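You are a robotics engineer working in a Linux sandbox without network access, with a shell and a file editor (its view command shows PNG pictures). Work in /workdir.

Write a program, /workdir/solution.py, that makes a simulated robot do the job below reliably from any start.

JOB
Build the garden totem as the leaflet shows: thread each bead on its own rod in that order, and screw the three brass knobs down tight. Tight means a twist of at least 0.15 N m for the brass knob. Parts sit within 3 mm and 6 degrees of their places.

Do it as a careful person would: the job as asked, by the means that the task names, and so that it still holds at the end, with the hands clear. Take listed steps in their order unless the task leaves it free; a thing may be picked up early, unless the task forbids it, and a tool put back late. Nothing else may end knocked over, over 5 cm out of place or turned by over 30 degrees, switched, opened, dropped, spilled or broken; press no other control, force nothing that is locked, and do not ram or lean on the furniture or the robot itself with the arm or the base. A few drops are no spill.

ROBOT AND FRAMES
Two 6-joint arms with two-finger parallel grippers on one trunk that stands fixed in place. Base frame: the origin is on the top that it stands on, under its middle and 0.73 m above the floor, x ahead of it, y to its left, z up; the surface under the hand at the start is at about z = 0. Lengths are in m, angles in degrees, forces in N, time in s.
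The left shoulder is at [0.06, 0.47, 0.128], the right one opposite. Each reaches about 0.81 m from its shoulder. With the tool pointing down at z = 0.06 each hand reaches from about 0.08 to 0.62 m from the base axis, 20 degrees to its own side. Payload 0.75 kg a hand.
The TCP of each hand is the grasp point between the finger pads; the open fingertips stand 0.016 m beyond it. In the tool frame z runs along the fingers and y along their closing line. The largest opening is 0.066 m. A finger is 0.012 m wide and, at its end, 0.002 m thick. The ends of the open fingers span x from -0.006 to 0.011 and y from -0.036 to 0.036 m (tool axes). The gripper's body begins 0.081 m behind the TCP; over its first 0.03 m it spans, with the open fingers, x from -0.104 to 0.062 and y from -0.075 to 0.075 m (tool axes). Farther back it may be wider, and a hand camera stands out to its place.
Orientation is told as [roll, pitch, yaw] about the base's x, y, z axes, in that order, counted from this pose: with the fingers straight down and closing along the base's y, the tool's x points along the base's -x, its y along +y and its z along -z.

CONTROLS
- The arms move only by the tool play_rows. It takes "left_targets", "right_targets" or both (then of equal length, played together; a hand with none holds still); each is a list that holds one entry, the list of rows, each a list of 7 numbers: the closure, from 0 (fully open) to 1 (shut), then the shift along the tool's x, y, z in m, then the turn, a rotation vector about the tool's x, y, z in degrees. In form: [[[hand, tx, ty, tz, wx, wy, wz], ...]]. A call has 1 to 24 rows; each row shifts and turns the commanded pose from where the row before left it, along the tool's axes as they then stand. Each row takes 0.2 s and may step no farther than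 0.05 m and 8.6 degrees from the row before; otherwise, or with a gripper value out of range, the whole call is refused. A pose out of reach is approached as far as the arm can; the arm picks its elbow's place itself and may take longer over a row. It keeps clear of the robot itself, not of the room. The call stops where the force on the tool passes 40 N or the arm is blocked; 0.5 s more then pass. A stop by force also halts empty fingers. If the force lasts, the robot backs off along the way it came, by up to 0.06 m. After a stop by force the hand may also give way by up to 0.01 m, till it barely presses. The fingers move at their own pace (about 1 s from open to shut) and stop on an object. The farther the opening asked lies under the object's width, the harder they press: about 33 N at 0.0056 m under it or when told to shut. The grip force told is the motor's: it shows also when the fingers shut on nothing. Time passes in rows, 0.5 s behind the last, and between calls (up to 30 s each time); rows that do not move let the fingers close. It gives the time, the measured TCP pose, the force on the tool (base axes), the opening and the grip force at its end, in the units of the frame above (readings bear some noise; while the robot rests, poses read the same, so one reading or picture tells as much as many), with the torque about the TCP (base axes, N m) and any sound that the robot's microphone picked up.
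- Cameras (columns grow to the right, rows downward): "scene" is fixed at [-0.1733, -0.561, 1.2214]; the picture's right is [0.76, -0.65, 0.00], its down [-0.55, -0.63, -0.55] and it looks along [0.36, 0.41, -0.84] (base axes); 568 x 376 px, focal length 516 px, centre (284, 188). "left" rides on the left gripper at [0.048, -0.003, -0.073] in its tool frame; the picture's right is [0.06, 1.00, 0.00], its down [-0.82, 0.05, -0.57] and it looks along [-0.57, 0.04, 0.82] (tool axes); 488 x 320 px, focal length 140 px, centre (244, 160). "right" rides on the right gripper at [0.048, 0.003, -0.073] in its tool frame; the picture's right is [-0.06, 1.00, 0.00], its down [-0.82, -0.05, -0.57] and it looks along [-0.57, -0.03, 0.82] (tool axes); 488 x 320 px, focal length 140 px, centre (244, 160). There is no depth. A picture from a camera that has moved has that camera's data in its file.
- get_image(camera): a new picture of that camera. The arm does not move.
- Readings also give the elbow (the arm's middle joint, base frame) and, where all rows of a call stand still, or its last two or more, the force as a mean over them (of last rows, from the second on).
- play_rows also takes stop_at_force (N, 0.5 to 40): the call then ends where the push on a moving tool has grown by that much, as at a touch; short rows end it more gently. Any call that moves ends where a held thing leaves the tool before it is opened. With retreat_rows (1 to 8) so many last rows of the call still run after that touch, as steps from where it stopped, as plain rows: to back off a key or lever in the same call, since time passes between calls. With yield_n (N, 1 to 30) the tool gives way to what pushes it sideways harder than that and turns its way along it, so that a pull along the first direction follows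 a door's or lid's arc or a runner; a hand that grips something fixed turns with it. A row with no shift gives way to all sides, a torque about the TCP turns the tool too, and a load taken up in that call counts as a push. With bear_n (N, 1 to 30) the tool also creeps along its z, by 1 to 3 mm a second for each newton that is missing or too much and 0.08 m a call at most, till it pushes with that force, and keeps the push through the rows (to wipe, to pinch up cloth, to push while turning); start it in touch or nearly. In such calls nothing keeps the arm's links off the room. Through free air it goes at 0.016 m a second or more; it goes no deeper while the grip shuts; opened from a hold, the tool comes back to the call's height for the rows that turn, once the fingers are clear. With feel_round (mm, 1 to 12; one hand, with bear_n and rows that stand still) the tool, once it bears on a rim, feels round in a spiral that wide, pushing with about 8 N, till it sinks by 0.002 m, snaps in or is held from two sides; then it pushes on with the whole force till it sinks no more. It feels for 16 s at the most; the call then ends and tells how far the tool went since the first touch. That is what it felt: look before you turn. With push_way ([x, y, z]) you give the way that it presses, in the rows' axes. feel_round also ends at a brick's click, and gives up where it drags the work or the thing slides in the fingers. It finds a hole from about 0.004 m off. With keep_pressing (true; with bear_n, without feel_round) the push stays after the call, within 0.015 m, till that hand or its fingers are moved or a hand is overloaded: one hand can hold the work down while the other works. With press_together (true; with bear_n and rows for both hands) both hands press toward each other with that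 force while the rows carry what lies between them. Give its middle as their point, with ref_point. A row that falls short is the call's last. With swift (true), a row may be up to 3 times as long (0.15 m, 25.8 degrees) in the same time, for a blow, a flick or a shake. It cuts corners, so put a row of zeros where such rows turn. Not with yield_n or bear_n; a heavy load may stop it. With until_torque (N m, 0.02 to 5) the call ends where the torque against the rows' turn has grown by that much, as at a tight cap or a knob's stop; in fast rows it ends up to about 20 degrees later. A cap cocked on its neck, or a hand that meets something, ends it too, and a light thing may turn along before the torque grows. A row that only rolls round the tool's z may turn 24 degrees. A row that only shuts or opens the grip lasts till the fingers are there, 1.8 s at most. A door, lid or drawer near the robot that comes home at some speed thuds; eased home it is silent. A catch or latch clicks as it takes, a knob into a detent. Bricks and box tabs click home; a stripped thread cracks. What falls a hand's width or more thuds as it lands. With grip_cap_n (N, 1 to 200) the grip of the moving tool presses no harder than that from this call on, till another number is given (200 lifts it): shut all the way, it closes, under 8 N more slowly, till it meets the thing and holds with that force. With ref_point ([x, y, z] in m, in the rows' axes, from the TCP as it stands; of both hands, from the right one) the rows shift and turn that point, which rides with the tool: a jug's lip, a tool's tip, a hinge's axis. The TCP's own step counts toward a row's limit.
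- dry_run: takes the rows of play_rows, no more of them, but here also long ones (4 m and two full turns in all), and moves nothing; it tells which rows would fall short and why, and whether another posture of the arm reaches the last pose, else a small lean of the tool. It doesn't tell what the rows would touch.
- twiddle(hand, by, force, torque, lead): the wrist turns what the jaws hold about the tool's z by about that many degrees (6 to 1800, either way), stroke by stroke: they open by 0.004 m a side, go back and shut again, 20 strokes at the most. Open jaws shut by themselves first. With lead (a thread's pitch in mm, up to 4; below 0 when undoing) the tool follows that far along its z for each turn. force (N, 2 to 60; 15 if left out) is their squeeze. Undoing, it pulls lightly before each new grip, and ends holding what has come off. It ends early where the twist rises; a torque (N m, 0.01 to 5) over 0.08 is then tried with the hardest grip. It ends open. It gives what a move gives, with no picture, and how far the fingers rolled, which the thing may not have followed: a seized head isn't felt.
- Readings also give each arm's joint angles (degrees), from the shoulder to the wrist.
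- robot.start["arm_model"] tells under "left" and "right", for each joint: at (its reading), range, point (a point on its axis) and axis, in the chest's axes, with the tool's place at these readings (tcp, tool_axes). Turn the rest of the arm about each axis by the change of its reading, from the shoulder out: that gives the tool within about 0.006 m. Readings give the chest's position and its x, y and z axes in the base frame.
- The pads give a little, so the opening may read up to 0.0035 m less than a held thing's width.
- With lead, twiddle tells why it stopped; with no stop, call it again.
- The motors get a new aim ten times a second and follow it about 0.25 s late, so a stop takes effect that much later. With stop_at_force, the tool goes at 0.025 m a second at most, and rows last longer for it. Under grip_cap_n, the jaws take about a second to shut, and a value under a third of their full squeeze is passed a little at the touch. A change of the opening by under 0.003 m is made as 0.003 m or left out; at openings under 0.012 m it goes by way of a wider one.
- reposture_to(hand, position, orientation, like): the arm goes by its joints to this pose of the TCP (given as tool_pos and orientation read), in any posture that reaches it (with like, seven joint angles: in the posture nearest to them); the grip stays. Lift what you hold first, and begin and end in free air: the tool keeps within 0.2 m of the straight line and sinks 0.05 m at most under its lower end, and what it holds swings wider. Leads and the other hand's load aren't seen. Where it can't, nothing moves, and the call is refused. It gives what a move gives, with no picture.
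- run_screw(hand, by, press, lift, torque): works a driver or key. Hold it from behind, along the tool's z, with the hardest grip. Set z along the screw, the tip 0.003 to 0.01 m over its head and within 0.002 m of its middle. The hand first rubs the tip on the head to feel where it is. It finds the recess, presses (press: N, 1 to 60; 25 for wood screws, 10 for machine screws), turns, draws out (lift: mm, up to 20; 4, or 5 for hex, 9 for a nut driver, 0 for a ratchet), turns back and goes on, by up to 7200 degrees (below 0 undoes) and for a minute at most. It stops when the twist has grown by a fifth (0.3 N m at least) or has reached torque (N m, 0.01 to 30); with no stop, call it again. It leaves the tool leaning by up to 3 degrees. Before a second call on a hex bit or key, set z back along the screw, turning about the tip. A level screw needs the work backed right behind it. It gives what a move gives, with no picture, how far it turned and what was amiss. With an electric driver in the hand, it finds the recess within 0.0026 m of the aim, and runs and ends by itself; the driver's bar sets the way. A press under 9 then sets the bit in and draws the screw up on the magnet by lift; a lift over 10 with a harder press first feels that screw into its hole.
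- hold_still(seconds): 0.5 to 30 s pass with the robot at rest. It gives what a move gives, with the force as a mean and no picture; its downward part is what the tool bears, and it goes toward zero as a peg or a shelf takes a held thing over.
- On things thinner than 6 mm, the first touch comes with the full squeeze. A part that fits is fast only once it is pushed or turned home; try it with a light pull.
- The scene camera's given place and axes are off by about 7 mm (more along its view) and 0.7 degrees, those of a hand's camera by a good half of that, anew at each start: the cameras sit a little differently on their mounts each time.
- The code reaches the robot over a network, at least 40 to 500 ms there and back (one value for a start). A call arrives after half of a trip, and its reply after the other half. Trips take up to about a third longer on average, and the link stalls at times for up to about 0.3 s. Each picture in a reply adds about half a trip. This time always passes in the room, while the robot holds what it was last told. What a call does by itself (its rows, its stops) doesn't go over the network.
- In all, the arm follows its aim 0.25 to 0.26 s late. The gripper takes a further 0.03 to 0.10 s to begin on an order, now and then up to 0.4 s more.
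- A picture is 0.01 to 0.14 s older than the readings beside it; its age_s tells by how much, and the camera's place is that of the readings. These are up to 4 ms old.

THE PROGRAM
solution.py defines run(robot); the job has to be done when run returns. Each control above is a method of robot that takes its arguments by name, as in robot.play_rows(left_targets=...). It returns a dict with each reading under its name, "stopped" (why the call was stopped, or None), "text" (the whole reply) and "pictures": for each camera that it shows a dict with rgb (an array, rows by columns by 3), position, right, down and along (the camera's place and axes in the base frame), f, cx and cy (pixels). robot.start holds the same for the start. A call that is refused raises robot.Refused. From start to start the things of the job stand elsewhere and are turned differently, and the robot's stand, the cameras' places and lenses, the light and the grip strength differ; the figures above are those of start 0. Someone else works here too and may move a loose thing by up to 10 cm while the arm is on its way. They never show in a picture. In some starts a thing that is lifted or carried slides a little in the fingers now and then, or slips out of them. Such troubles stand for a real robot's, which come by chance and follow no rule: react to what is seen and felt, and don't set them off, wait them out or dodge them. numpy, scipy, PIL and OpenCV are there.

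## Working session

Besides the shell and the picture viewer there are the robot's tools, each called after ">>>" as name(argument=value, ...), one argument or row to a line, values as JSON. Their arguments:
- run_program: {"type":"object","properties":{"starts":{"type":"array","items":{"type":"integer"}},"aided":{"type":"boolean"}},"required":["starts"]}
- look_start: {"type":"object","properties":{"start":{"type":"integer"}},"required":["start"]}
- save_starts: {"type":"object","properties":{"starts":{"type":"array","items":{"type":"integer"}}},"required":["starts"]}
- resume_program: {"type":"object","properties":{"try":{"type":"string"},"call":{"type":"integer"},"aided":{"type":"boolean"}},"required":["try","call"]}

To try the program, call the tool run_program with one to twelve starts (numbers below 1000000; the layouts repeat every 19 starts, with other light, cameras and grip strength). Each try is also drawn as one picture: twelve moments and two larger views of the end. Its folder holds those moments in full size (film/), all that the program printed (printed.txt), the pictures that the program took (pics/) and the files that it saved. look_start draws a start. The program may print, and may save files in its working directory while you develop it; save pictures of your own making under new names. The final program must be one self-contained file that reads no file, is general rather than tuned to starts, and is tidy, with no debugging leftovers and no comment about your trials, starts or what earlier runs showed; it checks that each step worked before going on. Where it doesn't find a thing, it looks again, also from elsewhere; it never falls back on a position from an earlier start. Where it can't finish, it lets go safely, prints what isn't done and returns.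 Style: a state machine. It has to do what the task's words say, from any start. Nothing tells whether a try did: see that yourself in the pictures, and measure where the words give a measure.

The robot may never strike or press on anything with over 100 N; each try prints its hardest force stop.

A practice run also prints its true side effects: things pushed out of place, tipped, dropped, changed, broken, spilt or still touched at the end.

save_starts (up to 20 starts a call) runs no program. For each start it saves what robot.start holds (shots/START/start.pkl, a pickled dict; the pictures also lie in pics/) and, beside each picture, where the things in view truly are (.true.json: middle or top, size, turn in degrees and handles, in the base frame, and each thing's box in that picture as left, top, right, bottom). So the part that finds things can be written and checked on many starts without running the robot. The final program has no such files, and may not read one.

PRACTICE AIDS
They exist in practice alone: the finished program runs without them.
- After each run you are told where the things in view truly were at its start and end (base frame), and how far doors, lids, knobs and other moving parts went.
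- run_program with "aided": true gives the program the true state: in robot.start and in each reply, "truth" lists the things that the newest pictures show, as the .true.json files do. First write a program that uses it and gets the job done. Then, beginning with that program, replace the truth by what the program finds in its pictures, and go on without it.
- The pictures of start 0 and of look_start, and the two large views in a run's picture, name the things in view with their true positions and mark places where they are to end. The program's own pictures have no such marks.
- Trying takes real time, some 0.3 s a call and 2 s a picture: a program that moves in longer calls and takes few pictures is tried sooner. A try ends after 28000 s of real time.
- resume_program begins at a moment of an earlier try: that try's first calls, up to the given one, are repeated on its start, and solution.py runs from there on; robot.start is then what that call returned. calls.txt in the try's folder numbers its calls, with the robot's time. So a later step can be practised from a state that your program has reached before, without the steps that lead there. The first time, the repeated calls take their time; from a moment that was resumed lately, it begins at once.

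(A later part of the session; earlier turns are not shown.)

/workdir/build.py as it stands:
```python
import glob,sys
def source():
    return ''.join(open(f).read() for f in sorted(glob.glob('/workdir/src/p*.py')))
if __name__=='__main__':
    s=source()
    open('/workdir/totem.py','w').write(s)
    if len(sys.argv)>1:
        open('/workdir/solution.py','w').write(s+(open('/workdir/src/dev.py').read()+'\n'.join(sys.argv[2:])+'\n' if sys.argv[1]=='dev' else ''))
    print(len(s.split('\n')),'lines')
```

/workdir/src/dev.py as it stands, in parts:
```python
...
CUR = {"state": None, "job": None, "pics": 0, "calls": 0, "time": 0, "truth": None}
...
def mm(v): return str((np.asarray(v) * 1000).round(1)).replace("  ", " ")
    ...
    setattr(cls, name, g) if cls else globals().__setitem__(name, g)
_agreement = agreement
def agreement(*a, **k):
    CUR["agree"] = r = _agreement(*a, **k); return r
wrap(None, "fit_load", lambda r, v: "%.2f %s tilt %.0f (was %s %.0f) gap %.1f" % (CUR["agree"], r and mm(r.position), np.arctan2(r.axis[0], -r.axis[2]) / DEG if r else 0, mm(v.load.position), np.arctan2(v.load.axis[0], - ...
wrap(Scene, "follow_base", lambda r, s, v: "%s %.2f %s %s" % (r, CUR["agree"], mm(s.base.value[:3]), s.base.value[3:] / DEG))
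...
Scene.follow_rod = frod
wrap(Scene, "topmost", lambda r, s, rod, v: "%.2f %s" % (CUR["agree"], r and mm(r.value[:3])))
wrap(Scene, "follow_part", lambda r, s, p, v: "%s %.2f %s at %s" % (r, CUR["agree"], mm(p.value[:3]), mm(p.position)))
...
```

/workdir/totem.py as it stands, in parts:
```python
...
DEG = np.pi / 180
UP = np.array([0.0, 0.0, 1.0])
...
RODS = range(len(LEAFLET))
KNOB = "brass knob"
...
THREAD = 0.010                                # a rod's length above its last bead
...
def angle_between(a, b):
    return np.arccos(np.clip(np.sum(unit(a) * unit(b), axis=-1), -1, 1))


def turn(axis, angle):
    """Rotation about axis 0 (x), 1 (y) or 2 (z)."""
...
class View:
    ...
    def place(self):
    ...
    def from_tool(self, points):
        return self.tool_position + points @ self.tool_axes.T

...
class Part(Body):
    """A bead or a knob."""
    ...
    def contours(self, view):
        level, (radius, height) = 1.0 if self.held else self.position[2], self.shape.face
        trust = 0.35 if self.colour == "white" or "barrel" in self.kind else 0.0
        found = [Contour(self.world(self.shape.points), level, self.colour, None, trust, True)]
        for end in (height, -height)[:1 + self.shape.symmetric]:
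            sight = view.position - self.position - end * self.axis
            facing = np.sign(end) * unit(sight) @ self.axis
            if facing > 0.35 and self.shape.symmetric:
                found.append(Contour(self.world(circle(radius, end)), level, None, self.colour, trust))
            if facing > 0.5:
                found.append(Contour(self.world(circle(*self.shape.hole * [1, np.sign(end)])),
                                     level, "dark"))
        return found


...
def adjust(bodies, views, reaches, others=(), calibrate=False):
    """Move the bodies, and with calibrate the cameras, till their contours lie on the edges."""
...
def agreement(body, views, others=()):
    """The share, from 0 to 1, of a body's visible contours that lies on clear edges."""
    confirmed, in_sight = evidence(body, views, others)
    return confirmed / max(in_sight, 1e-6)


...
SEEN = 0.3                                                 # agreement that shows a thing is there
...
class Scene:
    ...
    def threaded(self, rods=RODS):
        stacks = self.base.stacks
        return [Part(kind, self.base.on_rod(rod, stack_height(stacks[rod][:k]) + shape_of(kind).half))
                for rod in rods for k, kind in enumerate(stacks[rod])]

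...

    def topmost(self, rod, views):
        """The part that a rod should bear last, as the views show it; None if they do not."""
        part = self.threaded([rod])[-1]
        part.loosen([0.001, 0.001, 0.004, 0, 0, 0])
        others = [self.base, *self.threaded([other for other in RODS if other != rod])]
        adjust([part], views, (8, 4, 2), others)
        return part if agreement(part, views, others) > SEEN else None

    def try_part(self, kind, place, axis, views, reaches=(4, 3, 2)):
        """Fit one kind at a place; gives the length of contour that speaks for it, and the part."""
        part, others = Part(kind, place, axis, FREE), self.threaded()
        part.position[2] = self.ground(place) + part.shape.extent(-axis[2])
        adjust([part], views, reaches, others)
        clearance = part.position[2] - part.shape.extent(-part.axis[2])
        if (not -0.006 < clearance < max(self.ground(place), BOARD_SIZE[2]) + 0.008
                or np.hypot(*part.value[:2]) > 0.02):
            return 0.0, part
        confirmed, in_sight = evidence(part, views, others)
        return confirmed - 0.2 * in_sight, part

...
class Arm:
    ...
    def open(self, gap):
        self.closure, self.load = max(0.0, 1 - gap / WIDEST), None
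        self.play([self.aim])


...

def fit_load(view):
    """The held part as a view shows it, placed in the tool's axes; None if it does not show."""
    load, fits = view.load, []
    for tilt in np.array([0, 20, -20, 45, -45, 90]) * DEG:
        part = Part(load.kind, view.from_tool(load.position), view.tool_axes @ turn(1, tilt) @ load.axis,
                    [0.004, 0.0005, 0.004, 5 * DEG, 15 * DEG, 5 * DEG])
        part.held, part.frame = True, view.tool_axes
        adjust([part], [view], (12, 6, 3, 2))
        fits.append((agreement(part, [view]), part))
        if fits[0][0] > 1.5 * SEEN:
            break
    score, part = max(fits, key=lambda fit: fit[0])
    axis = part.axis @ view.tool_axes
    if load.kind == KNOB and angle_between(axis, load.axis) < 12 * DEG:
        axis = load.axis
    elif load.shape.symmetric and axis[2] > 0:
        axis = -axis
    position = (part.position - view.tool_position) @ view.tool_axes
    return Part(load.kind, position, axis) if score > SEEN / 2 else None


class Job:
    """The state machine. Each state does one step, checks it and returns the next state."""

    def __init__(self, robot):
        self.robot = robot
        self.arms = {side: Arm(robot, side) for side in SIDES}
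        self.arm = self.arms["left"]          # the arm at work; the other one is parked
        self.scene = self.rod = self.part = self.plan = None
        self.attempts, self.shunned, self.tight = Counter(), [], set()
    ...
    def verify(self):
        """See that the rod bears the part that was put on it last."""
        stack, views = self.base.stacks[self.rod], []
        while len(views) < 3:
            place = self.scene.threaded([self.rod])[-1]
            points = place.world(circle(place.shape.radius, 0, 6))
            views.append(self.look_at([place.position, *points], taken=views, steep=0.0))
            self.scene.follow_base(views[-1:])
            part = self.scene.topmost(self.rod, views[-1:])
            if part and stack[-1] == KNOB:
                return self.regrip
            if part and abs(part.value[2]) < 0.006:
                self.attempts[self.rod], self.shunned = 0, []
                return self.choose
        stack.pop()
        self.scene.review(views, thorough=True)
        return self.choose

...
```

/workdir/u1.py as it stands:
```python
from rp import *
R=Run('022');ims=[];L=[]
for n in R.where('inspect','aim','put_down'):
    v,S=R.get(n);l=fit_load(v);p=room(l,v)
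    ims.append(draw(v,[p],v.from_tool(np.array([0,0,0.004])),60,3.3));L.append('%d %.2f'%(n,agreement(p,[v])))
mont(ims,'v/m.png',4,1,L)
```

View /workdir/v/m.png

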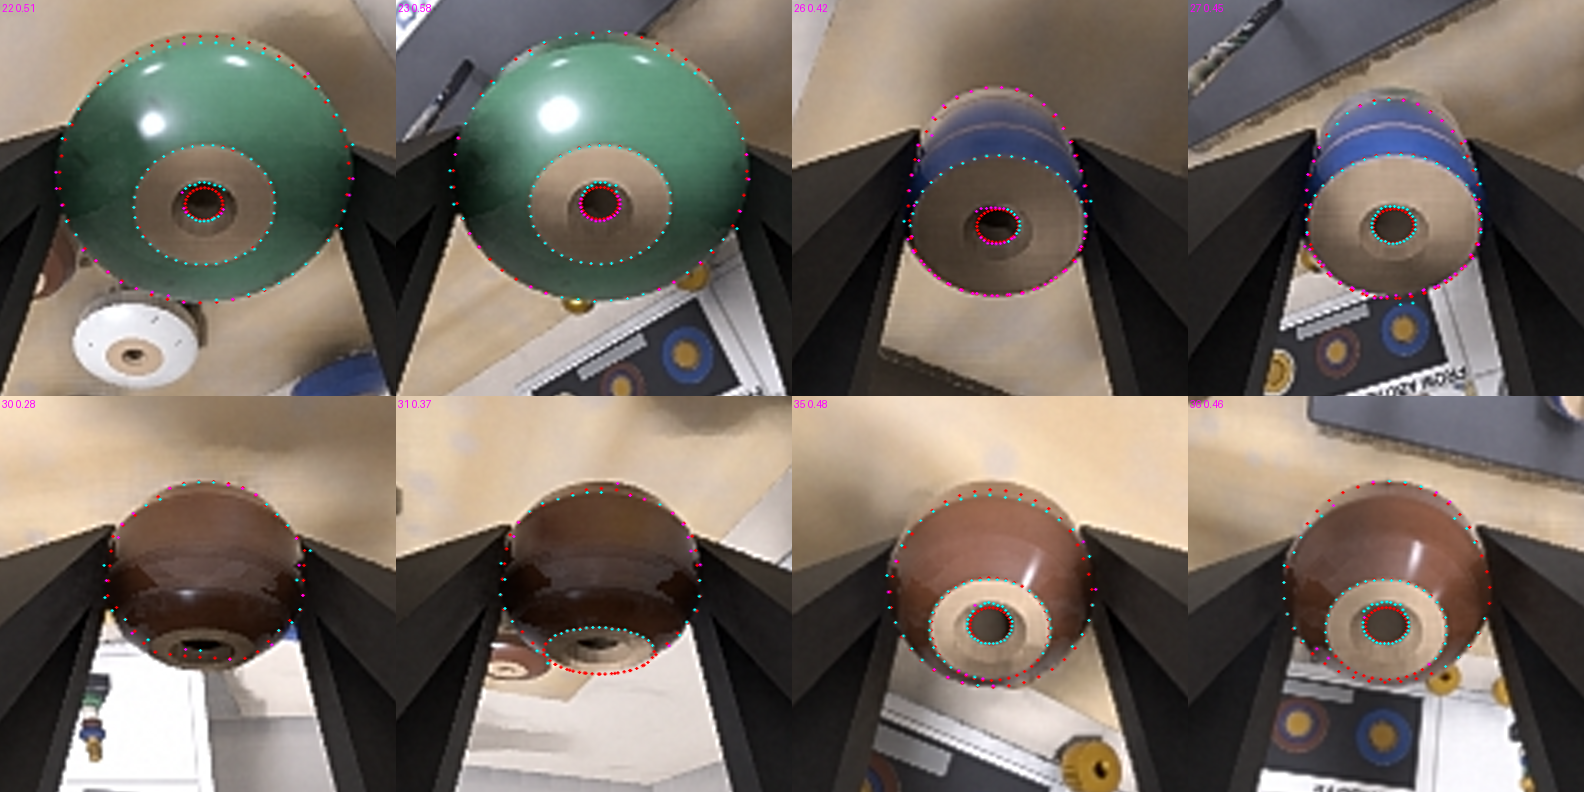

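```bash
cd /workdir && cat > ed.py <<'EOF'
import glob
def sub(a,b):
    fs=[f for f in glob.glob('/workdir/src/*.py') if a in open(f).read()]
    assert len(fs)==1,(fs,a)
    s=open(fs[0]).read();assert s.count(a)==1,(s.count(a),a)
    open(fs[0],'w').write(s.replace(a,b))
def block(start,end,new):
    fs=[f for f in glob.glob('/workdir/src/p*.py') if start in open(f).read()]
    assert len(fs)==1,(fs,start)
    s=open(fs[0]).read();assert s.count(start)==1;i=s.index(start);j=s.index(end,i+1) if end else len(s)
    open(fs[0],'w').write(s[:i]+new+s[j:])
EOF
python - <<'EOF'
from ed import *
block('def fit_load(view):','class Job:','''def fit_load(view):
    """The held part as a view shows it, placed in the tool's axes; None if it does not show."""
    load = view.load

    def fit(tilt, freedom):
        part = Part(load.kind, view.from_tool(load.position), view.tool_axes @ turn(1, tilt) @ load.axis,
                    [0.004, 0.0005, 0.004, freedom / 3, freedom, freedom / 3])
        part.held, part.frame = True, view.tool_axes
        adjust([part], [view], (12, 6, 3, 2))
        return agreement(part, [view]), part

    score, part = fit(0, 0.3 * DEG)
    for tilt in np.array([0, 20, -20, 45, -45, 90])[:1 if score > 1.5 * SEEN else 6] * DEG:
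        other_score, other = fit(tilt, 15 * DEG)
        if other_score > score + 0.08 and angle_between(other.axis, part.axis) > 6 * DEG:
            score, part = other_score, other
    axis = part.axis @ view.tool_axes
    axis = -axis if load.shape.symmetric and axis[2] > 0 else axis
    position = (part.position - view.tool_position) @ view.tool_axes
    return Part(load.kind, position, axis) if score > SEEN / 2 else None


''')
sub('''        trust = 0.35 if self.colour == "white" or "barrel" in self.kind else 0.0
''','''        trust = 0.35 if self.colour == "white" or "barrel" in self.kind or self.held else 0.0
''')
sub('if facing > 0.35 and self.shape.symmetric:','if facing > (0.15 if self.held else 0.35) and self.shape.symmetric:')
block('    def topmost(self, rod, views):','    def try_part(','''    def topmost(self, rod, views):
        """The part that a rod should bear last, as the views show it; None if they do not."""
        others = [self.base, *self.threaded([other for other in RODS if other != rod])]
        seated, fits = self.threaded([rod])[-1], []
        for rise in (0, THREAD) if seated.kind == KNOB else (0,):
            part = Part(seated.kind, seated.position + rise * UP, UP, [0.001, 0.001, 0.004, 0, 0, 0])
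            adjust([part], views, (8, 4, 2), others)
            fits.append((agreement(part, views, others), part))
        score, part = max(fits, key=lambda fit: fit[0])
        return part if score > SEEN else None

''')
sub('"%.2f %s" % (CUR["agree"], r and mm(r.value[:3])))','"%.2f %s" % (CUR["agree"], r and mm(r.position - s.threaded([rod])[-1].position)))')
sub('''"%.2f %s tilt %.0f (was %s %.0f) gap %.1f" % (CUR["agree"],''','''"%.2f %s tilt %.0f (was %s %.0f) gap %.1f" % (_agreement(inroom(r, v), [v]) if r else 0,''')
sub('''_agreement = agreement
''','''_agreement = agreement
def inroom(load, v):
    p = Part(load.kind, v.from_tool(load.position), v.tool_axes @ load.axis); p.held = True; return p
''')
sub('''            if part and abs(part.value[2]) < 0.006:''','''            if part and abs(part.position[2] - place.position[2]) < 0.006:''')
EOF
python build.py dev 'STOP=lambda j: CUR["pics"]>190' && python u1.py
```

```text
1849 lines
```

>>> run_program(
  starts=[3,0,1],
  aided=true,
)

```text
start 3: the program ran to its end; ended at 1554 s after 748 calls; force stops 0; side effects: none; picture: runs/023_start3/film.png
truly, at the start (base frame, m): totem base middle [0.31, 0.015, 0.101], turned -90.0 degrees; disc bead middle [0.35, 0.349, 0.021], turned 90.0 degrees; round bead middle [0.222, -0.265, 0.026], turned 70.0 degrees; tapered bead middle [0.287, -0.238, 0.024], turned 175.0 degrees; disc bead middle [0.506, 0.302, 0.015], turned -99.0 degrees; barrel bead middle [0.187, 0.27, 0.015], turned 90.0 degrees; barrel bead middle [0.26, 0.267, 0.025], turned 90.0 degrees; disc bead middle [0.423, 0.027, 0.021], turned -132.0 degrees; round bead middle [0.26, -0.155, 0.026], turned 90.0 degrees; tapered bead middle [0.259, 0.333,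 0.024], turned 46.0 degrees; disc bead middle [0.426, -0.275, 0.021], turned 57.0 degrees; round bead middle [0.34, -0.361, 0.026], turned 179.0 degrees; round bead middle [0.35, 0.267, 0.026], turned 90.0 degrees; disc bead middle [0.412, 0.256, 0.021], turned 0.0 degrees; tapered bead middle [0.395, -0.382, 0.014], turned 2.0 degrees; barrel bead middle [0.341, -0.165, 0.025], turned -146.0 degrees
truly, at the end (base frame, m): totem base middle [0.313, 0.016, 0.101], turned -91.0 degrees; disc bead middle [0.314, 0.096, 0.05], turned 86.0 degrees; round bead middle [0.315, 0.096, 0.073], turned 18.0 degrees; tapered bead middle [0.314, 0.095, 0.098], turned -167.0 degrees; disc bead middle [0.314, 0.096, 0.118], turned 169.0 degrees; barrel bead middle [0.315, 0.096, 0.14], turned -61.0 degrees; barrel bead middle [0.313, 0.016, 0.055], turned 93.0 degrees; disc bead middle [0.313, 0.016, 0.077], turned 173.0 degrees; round bead middle [0.313, 0.015, 0.099], turned 50.0 degrees; tapered bead middle [0.313, 0.016, 0.125], turned 63.0 degrees; disc bead middle [0.313, 0.016, 0.145], turned 72.0 degrees; round bead middle [0.312, 0.016, 0.167], turned -156.0 degrees; round bead middle [0.311, -0.064, 0.056], turned 137.0 degrees; disc bead middle [0.311, -0.064, 0.079], turned -37.0 degrees; tapered bead middle [0.311, -0.065, 0.099], turned -16.0 degrees; barrel bead middle [0.341, -0.165, 0.025], turned -146.0 degrees
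was [ 2.7 -0.1 1.8] 1) gap 24.5
     follow_base True 0.65 [ 3.9 2. -0.8] [ 0.1 -0.  -1.5]
     follow_rod True 0.31 [ 0.1 -0.2 0. ] tip [314.8 12.7 189.4]
     best_plan left cost 0.3 lean 1 slant 1 rod True at [314.9 12.7 200.4] gap 34
thread t1491 c702 p178 cpu110 rod 1 brass knob #5
     move [ 1.3 -0.3 4.6]
     centre [ 0.4 0.1 11.4]
     move [ 1.3 0. 12.5]
screw t1501 c706 p178 cpu110 rod 1 brass knob #5
    ! 1503.6 ['heard: thud'] None
regrip t1504 c708 p178 cpu110 rod 1 brass knob #5
     topmost 0.02 None
regrip: the knob does not show on its rod
recover t1507 c710 p179 cpu110 rod 1 brass knob #5
regrip t1511 c712 p179 cpu110 rod 1 brass knob #6
     topmost 0.00 None
regrip: the knob does not show on its rod
recover t1512 c714 p180 cpu110 rod 1 brass knob #6
regrip t1516 c716 p180 cpu110 rod 1 brass knob #7
     topmost 0.00 None
regrip: the knob does not show on its rod
recover t1517 c718 p181 cpu110 rod 1 brass knob #7
regrip t1521 c720 p181 cpu110 rod 1 brass knob #8
     topmost 0.00 None
regrip: the knob does not show on its rod
recover t1522 c722 p182 cpu110 rod 1 brass knob #8
recover: a pose was out of reach
regrip t1525 c724 p182 cpu110 rod 1 brass knob #9
     topmost 0.00 None
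regrip: the knob does not show on its rod
recover t1526 c726 p183 cpu110 rod 1 brass knob #9
regrip t1530 c728 p183 cpu110 rod 1 brass knob #10
     topmost 0.00 None
regrip: the knob does not show on its rod
recover t1531 c730 p184 cpu110 rod 1 brass knob #10
recover: a pose was out of reach
regrip t1534 c732 p184 cpu110 rod 1 brass knob #11
     topmost 0.00 None
regrip: the knob does not show on its rod
recover t1535 c734 p185 cpu110 rod 1 brass knob #11
recover: a pose was out of reach
regrip t1538 c736 p185 cpu110 rod 1 brass knob #12
     topmost 0.00 None
regrip: the knob does not show on its rod
recover t1539 c738 p186 cpu110 rod 1 brass knob #12
recover: a pose was out of reach
regrip t1541 c740 p186 cpu110 rod 1 brass knob #13
     topmost 0.00 None
regrip: the knob does not show on its rod
recover t1542 c742 p187 cpu110 rod 1 brass knob #13
recover: a pose was out of reach
regrip t1545 c744 p187 cpu110 rod 1 brass knob #14
     topmost 0.00 None
regrip: the knob does not show on its rod
recover t1546 c746 p188 cpu110 rod 1 brass knob #14
recover: a pose was out of reach
finish t1549 c748 p188 cpu110 rod 1 brass knob #14
Not done: rod 2 still needs its brass knob.
Not done: rod 3 still needs its green barrel.
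END t1554 c750 p188 cpu110 {0} [6, 7, 3]

start 0: the program ran to its end; ended at 1482 s after 590 calls; force stops 0; side effects: bead blue ball is still touched; picture: runs/023_start0/film.png
truly, at the start (base frame, m): totem base middle [0.285, 0.023, 0.101], turned 35.0 degrees; disc bead middle [0.35, 0.349, 0.021], turned 90.0 degrees; round bead middle [0.237, -0.252, 0.026], turned -128.0 degrees; tapered bead middle [0.237, -0.386, 0.012], turned 77.0 degrees; disc bead middle [0.469, 0.267, 0.021], turned 86.0 degrees; barrel bead middle [0.193, 0.289, 0.018], turned -10.0 degrees; barrel bead middle [0.284, 0.233, 0.025], turned -95.0 degrees; disc bead middle [0.478, -0.151, 0.021], turned 4.0 degrees; round bead middle [0.295, -0.173, 0.026], turned -4.0 degrees; tapered bead middle [0.255, 0.302, 0.024], turned -101.0 degrees; disc bead middle [0.496, -0.241, 0.018], turned -74.0 degrees; round bead middle [0.421, -0.35, 0.026], turned -24.0 degrees; round bead middle [0.35, 0.267, 0.026], turned 90.0 degrees; disc bead middle [0.442, 0.386, 0.021], turned 93.0 degrees; tapered bead middle [0.343, -0.327, 0.024], turned -17.0 degrees; barrel bead middle [0.418, -0.297, 0.025], turned -87.0 degrees
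truly, at the end (base frame, m): totem base middle [0.285, 0.023, 0.101], turned 35.0 degrees; disc bead middle [0.22, -0.022, 0.051], turned 37.0 degrees; round bead middle [0.219, -0.023, 0.073], turned -97.0 degrees; tapered bead middle [0.219, -0.023, 0.099], turned -141.0 degrees; disc bead middle [0.219, -0.022, 0.119], turned 39.0 degrees; barrel bead middle [0.22, -0.022, 0.14], turned 83.0 degrees; barrel bead middle [0.285, 0.023, 0.055], turned -102.0 degrees; disc bead middle [0.285, 0.023, 0.077], turned 55.0 degrees; round bead middle [0.285, 0.023, 0.099], turned 18.0 degrees; tapered bead middle [0.285, 0.023, 0.125], turned -132.0 degrees; disc bead middle [0.286, 0.023, 0.145], turned -56.0 degrees; round bead middle [0.267, -0.448, 0.259], turned -55.0 degrees; round bead middle [0.351, 0.068, 0.056], turned 113.0 degrees; disc bead middle [0.351, 0.069, 0.079], turned 93.0 degrees; tapered bead middle [0.351, 0.068, 0.099], turned 32.0 degrees; barrel bead middle [0.35, 0.069, 0.123], turned -90.0 degrees
lue round #12
     fit_load 0.39 [-0.7 -0.1 3.2] tilt -15 (was [-0.6 -0.2 3.2] -15) gap 33.9
     best_plan right cost 0.6 lean 14 slant 15 rod True at [280.7 27.3 182.3] gap 44
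aim t1412 c569 p148 cpu72 rod 1 blue round #12
     fit_load 0.54 [-0.7 -0.2 3.1] tilt -15 (was [-0.7 -0.1 3.2] -15) gap 33.9
     follow_base True 0.61 [ 0.3 -0.3 -0.3] [0.  0.1 0.2]
     follow_rod True 0.28 [-0.7 0.3 0. ] tip [280.6 27.4 188. ]
     best_plan right cost 0.7 lean 14 slant 15 rod True at [280.6 27.2 182. ] gap 44
thread t1418 c571 p149 cpu73 rod 1 blue round #12
     move [-0.3 -0.4 -1. ]
     centre [-0.3 -0.4 3. ]
     move [-0.5 -0.2 14.7]
thread: the bead does not go on the rod
recover t1430 c574 p149 cpu73 rod 1 blue round #12
inspect t1432 c575 p149 cpu73 rod 1 blue round #13
     fit_load 0.43 [-0.9 -0.3 3.5] tilt -16 (was [-0.7 -0.2 3.1] -15) gap 33.9
     best_plan right cost 0.6 lean 15 slant 16 rod True at [280.6 27.2 182. ] gap 44
aim t1432 c576 p150 cpu73 rod 1 blue round #13
     fit_load 0.53 [-0.7 -0.3 3.1] tilt -16 (was [-0.9 -0.3 3.5] -16) gap 33.9
     follow_base True 0.61 [ 0.2 -0.3 -0.1] [-0.2  0.1  0. ]
     follow_rod True 0.26 [-0.5 0.2 -0. ] tip [280.6 27.7 187.8]
     best_plan right cost 0.8 lean 15 slant 16 rod True at [280.6 27.5 181.8] gap 44
thread t1438 c578 p151 cpu73 rod 1 blue round #13
     move [-0.5 0.2 -1.2]
     centre [-0.5 0.2 2.8]
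     move [-0.5 0.2 14.7]
thread: the bead does not go on the rod
recover t1450 c581 p151 cpu73 rod 1 blue round #13
inspect t1453 c582 p151 cpu73 rod 1 blue round #14
     fit_load 0.43 [-1. -0.  3.6] tilt -16 (was [-0.7 -0.3 3.1] -16) gap 33.9
     best_plan right cost 0.6 lean 15 slant 16 rod True at [280.6 27.5 181.8] gap 44
aim t1453 c583 p152 cpu74 rod 1 blue round #14
     fit_load 0.55 [-0.6 -0.2 3. ] tilt -16 (was [-1. -0.  3.6] -16) gap 33.9
     follow_base True 0.66 [ 0.8 -0.  0.1] [ 0.2 -0.  -0.1]
     follow_rod True 0.22 [-0.8 0.4 0. ] tip [280.6 27.4 188. ]
     best_plan right cost 0.8 lean 15 slant 16 rod True at [280.6 27.2 182. ] gap 44
thread t1459 c585 p153 cpu74 rod 1 blue round #14
     move [-0.7 -0.2 -1.2]
     centre [-0.4 -0.4 3. ]
     move [ 0.3 0.3 14.7]
thread: the bead does not go on the rod
recover t1472 c589 p153 cpu74 rod 1 blue round #14
finish t1475 c590 p153 cpu74 rod 1 blue round #14
Not done: rod 1 still needs its brass knob.
Not done: rod 2 still needs its blue round.
Not done: rod 3 still needs its brass knob.
END t1482 c592 p153 cpu74 set() [5, 5, 5]

start 1: the program ran to its end; ended at 689 s after 325 calls; force stops 0; side effects: bead blue disc is still touched; picture: runs/023_start1/film.png
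truly, at the start (base frame, m): totem base middle [0.28, 0.02, 0.1], turned -177.0 degrees; disc bead middle [0.35, 0.349, 0.021], turned 90.0 degrees; round bead middle [0.193, -0.301, 0.014], turned 153.0 degrees; tapered bead middle [0.282, -0.254, 0.024], turned -164.0 degrees; disc bead middle [0.473, 0.241, 0.021], turned 32.0 degrees; barrel bead middle [0.26, 0.185, 0.025], turned 90.0 degrees; barrel bead middle [0.245, 0.25, 0.025], turned 136.0 degrees; disc bead middle [0.442, -0.114, 0.021], turned 94.0 degrees; round bead middle [0.277, -0.144, 0.026], turned 175.0 degrees; tapered bead middle [0.26, 0.349, 0.024], turned 90.0 degrees; disc bead middle [0.461, -0.285, 0.021], turned 54.0 degrees; round bead middle [0.294, -0.079, 0.026], turned 115.0 degrees; round bead middle [0.306, 0.264, 0.026], turned -157.0 degrees; disc bead middle [0.431, 0.402, 0.018], turned 46.0 degrees; tapered bead middle [0.354, -0.386, 0.013], turned -167.0 degrees; barrel bead middle [0.35, -0.319, 0.025], turned 90.0 degrees
truly, at the end (base frame, m): totem base middle [0.28, 0.02, 0.1], turned -177.0 degrees; disc bead middle [0.36, 0.025, 0.05], turned 55.0 degrees; round bead middle [0.36, 0.024, 0.073], turned 91.0 degrees; tapered bead middle [0.359, 0.024, 0.098], turned -116.0 degrees; disc bead middle [0.26, 0.453, 0.245], turned 8.0 degrees; barrel bead middle [0.26, 0.185, 0.025], turned 90.0 degrees; barrel bead middle [0.28, 0.02, 0.054], turned 126.0 degrees; disc bead middle [0.279, 0.02, 0.075], turned 83.0 degrees; round bead middle [0.279, 0.02, 0.098], turned -166.0 degrees; tapered bead middle [0.26, 0.349, 0.024], turned 90.0 degrees; round bead middle [0.294, -0.079, 0.026], turned 115.0 degrees; round bead middle [0.2, 0.016, 0.054], turned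 -163.0 degrees; disc bead middle [0.2, 0.016, 0.076], turned 5.0 degrees; tapered bead middle [0.2, 0.015, 0.096], turned 56.0 degrees; barrel bead middle [0.35, -0.319, 0.025], turned 90.0 degrees; tapered bead middle [0.439, -0.047, 0.024], turned -84.0 degrees
ad does not go on the rod
recover t642 c301 p78 cpu45 rod 0 blue disc #11
inspect t644 c302 p78 cpu45 rod 0 blue disc #12
     fit_load 0.68 [3.3 0.1 8.1] tilt 0 (was [3.1 0.1 8.2] 1) gap 50.7
     best_plan left cost 0.2 lean 2 slant 0 rod True at [351.7 24.1 119.4] gap 61
aim t644 c303 p79 cpu45 rod 0 blue disc #12
     fit_load 0.65 [3.1 0.1 8.2] tilt 1 (was [3.3 0.1 8.1] 0) gap 50.7
     follow_base True 0.65 [0.8 0.2 0.1] [ 0.2 -0.   0.1]
     follow_rod True 0.31 [-0. -0. 0.] tip [350.7 24.9 161. ]
     best_plan left cost 0.1 lean 2 slant 1 rod True at [352.5 24.2 119.5] gap 61
thread t646 c305 p80 cpu45 rod 0 blue disc #12
     move [-0.7 0.4 1.8]
     centre [0.1 0.1 4.7]
     move [ 0.4 -0.1 13.6]
thread: the bead does not go on the rod
recover t655 c309 p80 cpu45 rod 0 blue disc #12
inspect t657 c310 p80 cpu45 rod 0 blue disc #13
     fit_load 0.73 [ 3.5 0.1 13. ] tilt 1 (was [3.1 0.1 8.2] 1) gap 50.7
     best_plan left cost 0.2 lean 2 slant 1 rod True at [352.5 24.2 119.5] gap 61
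aim t657 c311 p81 cpu45 rod 0 blue disc #13
     fit_load 0.67 [ 3.2 0.1 13.3] tilt 1 (was [ 3.5 0.1 13. ] 1) gap 50.7
     follow_base True 0.67 [-0.9 -0.2 0.2] [0.  0.4 0.1]
     follow_rod True 0.32 [0.1 0. 0. ] tip [350.6 24.7 160.7]
     best_plan left cost 0.1 lean 2 slant 1 rod True at [352.2 24. 119.3] gap 61
thread t659 c313 p82 cpu45 rod 0 blue disc #13
     move [0.2 0.4 1. ]
     centre [0.2 0.4 5. ]
     move [ 0.6 0.6 13.9]
thread: the bead does not go on the rod
recover t667 c316 p82 cpu45 rod 0 blue disc #13
inspect t669 c317 p82 cpu45 rod 0 blue disc #14
     fit_load 0.71 [ 3.4 0.1 13. ] tilt 1 (was [ 3.2 0.1 13.3] 1) gap 50.7
     best_plan left cost 0.2 lean 2 slant 1 rod True at [352.2 24. 119.3] gap 61
aim t669 c318 p83 cpu45 rod 0 blue disc #14
     fit_load 0.66 [ 3.1 0.1 13.4] tilt 1 (was [ 3.4 0.1 13. ] 1) gap 50.7
     follow_base True 0.63 [ 0.2 -0.4 -0. ] [-0.  -0.1 -0.1]
     follow_rod True 0.36 [-0. 0. -0.] tip [350.6 24.2 160.8]
     best_plan left cost 0.1 lean 2 slant 1 rod True at [352.2 23.5 119.3] gap 61
thread t671 c320 p84 cpu46 rod 0 blue disc #14
     move [0. 0.9 1.6]
     centre [-0.  0.2 8.8]
     move [-0.3 0.3 13.9]
thread: the bead does not go on the rod
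recover t681 c325 p84 cpu46 rod 0 blue disc #14
finish t684 c326 p84 cpu46 rod 0 blue disc #14
Not done: rod 1 still needs its blue disc.
Not done: rod 2 still needs its white tapered.
Not done: rod 3 still needs its green barrel.
END t689 c327 p84 cpu46 set() [3, 3, 3]
```

```bash
cd /workdir; for s in 3 0 1; do echo == $s; grep -nE "^[a-z_]+:|  !|in_doubt|review|^search|none" runs/023_start$s/printed.txt | cut -c1-130 | head -24; done; grep -n "blue disc" runs/023_start1/printed.txt | head -8
```

```text
== 3
105:     in_doubt yellow disc [423.4 22.7 20.9] 0.00
106:     review found; last yellow disc [396.3 105.4 20.5]
548:    ! 1259.7 [] stopped in row 13 (left hand): the torque grew by the amount asked; the commanded pose is now the measured one
587:     review found; last brass knob [406.7 364.5 33.7]
626:    ! 1503.6 ['heard: thud'] None
629:regrip: the knob does not show on its rod
633:regrip: the knob does not show on its rod
637:regrip: the knob does not show on its rod
641:regrip: the knob does not show on its rod
643:recover: a pose was out of reach
646:regrip: the knob does not show on its rod
650:regrip: the knob does not show on its rod
652:recover: a pose was out of reach
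655:regrip: the knob does not show on its rod
657:recover: a pose was out of reach
660:regrip: the knob does not show on its rod
662:recover: a pose was out of reach
665:regrip: the knob does not show on its rod
667:recover: a pose was out of reach
670:regrip: the knob does not show on its rod
672:recover: a pose was out of reach
== 0
213:    ! 551.9 [] stopped in row 16 (right hand): the held thing left the tool; the commanded pose is now the measured one
214:aim: stopped in row 16 (right hand): the held thing left the tool; the commanded pose is now the measured one
216:search t556 c216 p54 cpu41 rod 2 blue tapered #2
218:     review found; last blue tapered [ 365. -273.2  23.8]
221:     review found; last blue tapered [ 324.7 -229.3  24.1]
230:    ! 638.9 [] stopped in row 7 (right hand): the held thing left the tool; the commanded pose is now the measured one
231:grasp: stopped in row 7 (right hand): the held thing left the tool; the commanded pose is now the measured one
283:search t741 c299 p77 cpu46 rod 2 blue tapered #5
285:     review found; last blue tapered [ 320.6 -231.8  23.4]
456:thread: the bead does not go on the rod
470:thread: the bead does not go on the rod
484:thread: the bead does not go on the rod
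498:thread: the bead does not go on the rod
512:thread: the bead does not go on the rod
526:thread: the bead does not go on the rod
540:thread: the bead does not go on the rod
554:thread: the bead does not go on the rod
568:thread: the bead does not go on the rod
582:thread: the bead does not go on the rod
596:thread: the bead does not go on the rod
610:thread: the bead does not go on the rod
624:thread: the bead does not go on the rod
638:thread: the bead does not go on the rod
== 1
250:thread: the bead does not go on the rod
256:aim: the hand did not arrive
262:aim: the hand did not arrive
268:aim: the hand did not arrive
274:aim: the hand did not arrive
280:aim: the hand did not arrive
294:thread: the bead does not go on the rod
308:thread: the bead does not go on the rod
322:thread: the bead does not go on the rod
336:thread: the bead does not go on the rod
350:thread: the bead does not go on the rod
364:thread: the bead does not go on the rod
378:thread: the bead does not go on the rod
392:thread: the bead does not go on the rod
176:verify t423 c189 p49 cpu40 rod 0 blue disc #1
231:approach t521 c234 p60 cpu42 rod 0 blue disc #1
234:grasp t536 c239 p61 cpu42 rod 0 blue disc #1
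238:inspect t544 c242 p61 cpu42 rod 0 blue disc #1
241:aim t544 c243 p62 cpu42 rod 0 blue disc #1
246:thread t548 c245 p63 cpu43 rod 0 blue disc #1
251:recover t555 c248 p63 cpu43 rod 0 blue disc #1
252:inspect t558 c249 p63 cpu43 rod 0 blue disc #2
```

```bash
cd /workdir && sed -n 231,294p runs/023_start1/printed.txt | cut -c1-130; echo; sed -n 200,290p runs/023_start0/printed.txt | cut -c1-130
```

```text
approach t521 c234 p60 cpu42 rod 0 blue disc #1
     best_plan left cost 0.8 lean 0 slant 0 rod False at [469.5 237.4 20.9] gap 66
     follow_part True 0.93 [ 0.7 0.5 -0.1] at [470.2 237.9 20.8]
grasp t536 c239 p61 cpu42 rod 0 blue disc #1
     move [0.4 0.9 0.2]
     centre [0.4 0.9 0.2]
     move [ 0.2 -0.4 0.1]
inspect t544 c242 p61 cpu42 rod 0 blue disc #1
     fit_load 0.70 [3.5 0.1 8.2] tilt 0 (was [ 2.8 -0.  8.7] 0) gap 50.7
     best_plan left cost 0.3 lean 1 slant 0 rod True at [357.1 21.1 118.4] gap 61
aim t544 c243 p62 cpu42 rod 0 blue disc #1
     fit_load 0.59 [3.8 0.1 7.9] tilt 0 (was [3.5 0.1 8.2] 0) gap 50.7
     follow_base True 0.71 [-3.5 0.6 0.5] [ 0.7 -1.1  0.9]
     follow_rod True 0.31 [-0.7 -0.1 -0. ] tip [350.  21.7 162. ]
     best_plan left cost 0.2 lean 2 slant 0 rod True at [351.2 21.9 120.5] gap 61
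thread t548 c245 p63 cpu43 rod 0 blue disc #1
     move [-0.2 -0.6 -0.9]
     centre [-0.2 -0.6 3.1]
     move [ 0.8 -1.8 13. ]
thread: the bead does not go on the rod
recover t555 c248 p63 cpu43 rod 0 blue disc #1
inspect t558 c249 p63 cpu43 rod 0 blue disc #2
     fit_load 0.67 [3.7 0.1 7.9] tilt 0 (was [3.8 0.1 7.9] 0) gap 50.7
     best_plan left cost 0.3 lean 2 slant 0 rod True at [351.2 21.9 120.5] gap 61
aim t558 c250 p64 cpu43 rod 0 blue disc #2
aim: the hand did not arrive
recover t560 c251 p64 cpu43 rod 0 blue disc #2
inspect t563 c252 p64 cpu43 rod 0 blue disc #3
     fit_load 0.68 [3.7 0.1 8.1] tilt 0 (was [3.7 0.1 7.9] 0) gap 50.7
     best_plan left cost 0.2 lean 2 slant 0 rod True at [351.2 21.9 120.5] gap 61
aim t563 c253 p65 cpu43 rod 0 blue disc #3
aim: the hand did not arrive
recover t565 c254 p65 cpu43 rod 0 blue disc #3
inspect t568 c255 p65 cpu43 rod 0 blue disc #4
     fit_load 0.69 [3.6 0.1 8. ] tilt 0 (was [3.7 0.1 8.1] 0) gap 50.7
     best_plan left cost 0.2 lean 2 slant 0 rod True at [351.2 21.9 120.5] gap 61
aim t568 c256 p66 cpu43 rod 0 blue disc #4
aim: the hand did not arrive
recover t570 c257 p66 cpu43 rod 0 blue disc #4
inspect t572 c258 p66 cpu43 rod 0 blue disc #5
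     fit_load 0.68 [3.5 0.1 8.1] tilt 0 (was [3.6 0.1 8. ] 0) gap 50.7
     best_plan left cost 0.2 lean 2 slant 0 rod True at [351.2 21.9 120.5] gap 61
aim t572 c259 p67 cpu43 rod 0 blue disc #5
aim: the hand did not arrive
recover t574 c260 p67 cpu43 rod 0 blue disc #5
inspect t577 c261 p67 cpu43 rod 0 blue disc #6
     fit_load 0.67 [3.5 0.1 8.1] tilt 0 (was [3.5 0.1 8.1] 0) gap 50.7
     best_plan left cost 0.2 lean 2 slant 0 rod True at [351.2 21.9 120.5] gap 61
aim t577 c262 p68 cpu43 rod 0 blue disc #6
aim: the hand did not arrive
recover t579 c263 p68 cpu43 rod 0 blue disc #6
inspect t581 c264 p68 cpu43 rod 0 blue disc #7
     fit_load 0.70 [3.6 0.1 8. ] tilt 0 (was [3.5 0.1 8.1] 0) gap 50.7
     best_plan left cost 0.2 lean 2 slant 0 rod True at [351.2 21.9 120.5] gap 61
aim t581 c265 p69 cpu43 rod 0 blue disc #7
     fit_load 0.63 [3.3 0.1 8.1] tilt 0 (was [3.6 0.1 8. ] 0) gap 50.7
     follow_base True 0.63 [ 1.3 -0. -0.7] [-1.2 -0.4  0.2]
     follow_rod True 0.34 [-0.1 0.2 -0. ] tip [350.3 24.6 161.7]
     best_plan left cost 0.1 lean 2 slant 0 rod True at [351.8 24. 120.2] gap 61
thread t583 c267 p70 cpu43 rod 0 blue disc #7
     move [ 0.3 -0.1 0.5]
     centre [ 0.3 -0.1 4.5]
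     move [ 0.3 -0.9 12.9]
thread: the bead does not go on the rod

     follow_base True 0.53 [-0.4 -0.7 0.6] [-0.3  0.1  0.2]
     topmost 0.60 [ 0.7 2. -3.3]
approach t528 c205 p52 cpu41 rod 2 blue tapered #1
     best_plan right cost 2.0 lean 21 slant 21 rod False at [ 337.7 -328.1  23.7] gap 61
     follow_part True 0.59 [ 0.9 0.1 -0.6] at [ 338.6 -327.9  23.1]
grasp t537 c209 p53 cpu41 rod 2 blue tapered #1
     move [0.9 0.9 0.5]
     centre [0.9 0.9 0.5]
     move [-1.8 0.6 -2.9]
inspect t547 c212 p53 cpu41 rod 2 blue tapered #1
     fit_load 0.36 [3.9 0.1 6.5] tilt -21 (was [2.9 0. 8.5] -21) gap 41.7
     best_plan right cost 1.7 lean 20 slant 21 rod True at [344.9 69.5 136.1] gap 52
aim t547 c213 p54 cpu41 rod 2 blue tapered #1
    ! 551.9 [] stopped in row 16 (right hand): the held thing left the tool; the commanded pose is now the measured one
aim: stopped in row 16 (right hand): the held thing left the tool; the commanded pose is now the measured one
recover t552 c214 p54 cpu41 rod 2 blue tapered #1
search t556 c216 p54 cpu41 rod 2 blue tapered #2
     follow_base True 0.47 [ 0.8 -0.4 1.3] [ 0.4 -0.  -0.6]
     review found; last blue tapered [ 365. -273.2  23.8]
examine t600 c238 p64 cpu43 rod 2 blue tapered #3
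     recognise False 0.00 [ 365. -273.2  23.8] tilt 0
     review found; last blue tapered [ 324.7 -229.3  24.1]
examine t610 c243 p66 cpu43 rod 2 blue tapered #4
     recognise True 0.81 [ 324.6 -229.5  24. ] tilt 0
approach t618 c248 p68 cpu44 rod 2 blue tapered #4
     best_plan right cost 2.3 lean 21 slant 21 rod False at [ 324.6 -229.5  24. ] gap 61
     follow_part True 0.63 [ 0.6 1.1 -0.6] at [ 325.2 -228.4  23.4]
grasp t629 c252 p69 cpu44 rod 2 blue tapered #4
     move [-0.3 0.4 -0.4]
     centre [-0.3 0.4 -0.4]
    ! 638.9 [] stopped in row 7 (right hand): the held thing left the tool; the commanded pose is now the measured one
grasp: stopped in row 7 (right hand): the held thing left the tool; the commanded pose is now the measured one
recover t639 c255 p69 cpu44 rod 2 blue tapered #4
approach t643 c257 p69 cpu44 rod 0 blue disc #1
     best_plan left cost 0.7 lean 0 slant 0 rod False at [465.8 266.4 20.6] gap 66
     follow_part True 0.84 [ 0.6 -0.4 -0.3] at [466.3 266.  20.2]
grasp t654 c262 p70 cpu45 rod 0 blue disc #1
     move [-1.5 -0.3 -1.2]
     centre [-1.5 -0.3 -1.2]
     move [ 0.1 -0.7 -0.4]
inspect t663 c265 p70 cpu45 rod 0 blue disc #1
     fit_load 0.60 [2.4 0. 8.7] tilt 1 (was [2.3 0. 8. ] 1) gap 51.1
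     best_plan left cost 0.2 lean 1 slant 1 rod True at [214.8 -23.7 121. ] gap 61
aim t663 c266 p71 cpu45 rod 0 blue disc #1
     fit_load 0.72 [ 2.9 -0.1 8.1] tilt 1 (was [2.4 0. 8.7] 1) gap 51.1
     follow_base True 0.72 [-0.6 4.1 -0.7] [ 0.  -0.3  1.7]
     follow_rod True 0.39 [-0. -0. -0.] tip [215. -21.7 161.4]
     best_plan left cost 0.1 lean 1 slant 1 rod True at [215.1 -21.6 119.9] gap 61
thread t671 c269 p72 cpu45 rod 0 blue disc #1
     move [-1.  0.9 0.6]
     centre [-0.3 0.5 5. ]
     move [-1.4 0.7 4.9]
release t683 c274 p72 cpu45 rod 0 blue disc #1
     move [-0.7 0.4 -0.5]
     move [-0.8 0.6 -0.8]
verify t690 c277 p72 cpu45 rod 0 yellow barrel #1
     follow_base True 0.68 [ 2. -2. -1.1] [-0.  -0.4 -1.6]
     topmost 0.88 [-0.3 -0.1 2.8]
approach t692 c279 p73 cpu45 rod 1 white tapered #1
     best_plan left cost 0.4 lean 0 slant 0 rod False at [251.9 302.2 24.1] gap 61
     follow_part True 0.73 [ 0.8 0.5 -0.3] at [252.7 302.7 23.8]
grasp t702 c283 p74 cpu46 rod 1 white tapered #1
     move [-0.2 0.9 0.5]
     centre [-0.2 0.9 0.5]
     move [0.3 0.7 1.7]
inspect t712 c286 p74 cpu46 rod 1 white tapered #1
     fit_load 0.45 [ 3.2 -0.1 5.8] tilt 0 (was [ 2. -0.  6.8] 0) gap 42.1
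     best_plan left cost 0.3 lean 0 slant 0 rod True at [280.8 24.1 125.1] gap 52
aim t712 c287 p75 cpu46 rod 1 white tapered #1
     fit_load 0.42 [ 3.1 -0.1 6. ] tilt 0 (was [ 3.2 -0.1 5.8] 0) gap 42.1
     follow_base True 0.54 [-1.4 -0.8 -0.3] [-0.   0.7 -0. ]
     follow_rod True 0.38 [-0.1 0.1 0. ] tip [280.5 23.3 188.2]
     best_plan left cost 0.1 lean 1 slant 0 rod True at [280.3 23.5 124.8] gap 52
thread t717 c289 p76 cpu46 rod 1 white tapered #1
     move [-1.  0.8 0.5]
     centre [ 0.1 -0.5 5.2]
     move [-0.4 0.2 3.4]
release t729 c294 p76 cpu46 rod 1 white tapered #1
     move [-0.8 -0.2 -0. ]
     move [-0.8 -0.2 -0. ]
verify t738 c297 p76 cpu46 rod 1 brown disc #1
     follow_base True 0.66 [ 0.6 -0.4 0.9] [-0.2 -0.1 -0. ]
     topmost 0.76 [-0.6 -0.1 2.5]
search t741 c299 p77 cpu46 rod 2 blue tapered #5
     follow_base True 0.55 [-0.  0. -0.2] [ 0.4  0.2 -0.2]
     review found; last blue tapered [ 320.6 -231.8  23.4]
examine t780 c318 p86 cpu47 rod 2 blue tapered #6
     recognise True 0.90 [ 321. -232.1  23.9] tilt 0
approach t793 c324 p88 cpu48 rod 2 blue tapered #6
     best_plan right cost 2.2 lean 21 slant 21 rod False at [ 321. -232.1  23.9] gap 61
     follow_part True 0.67 [ 0.5 0.2 -0.5] at [ 321.5 -231.9  23.4]
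```

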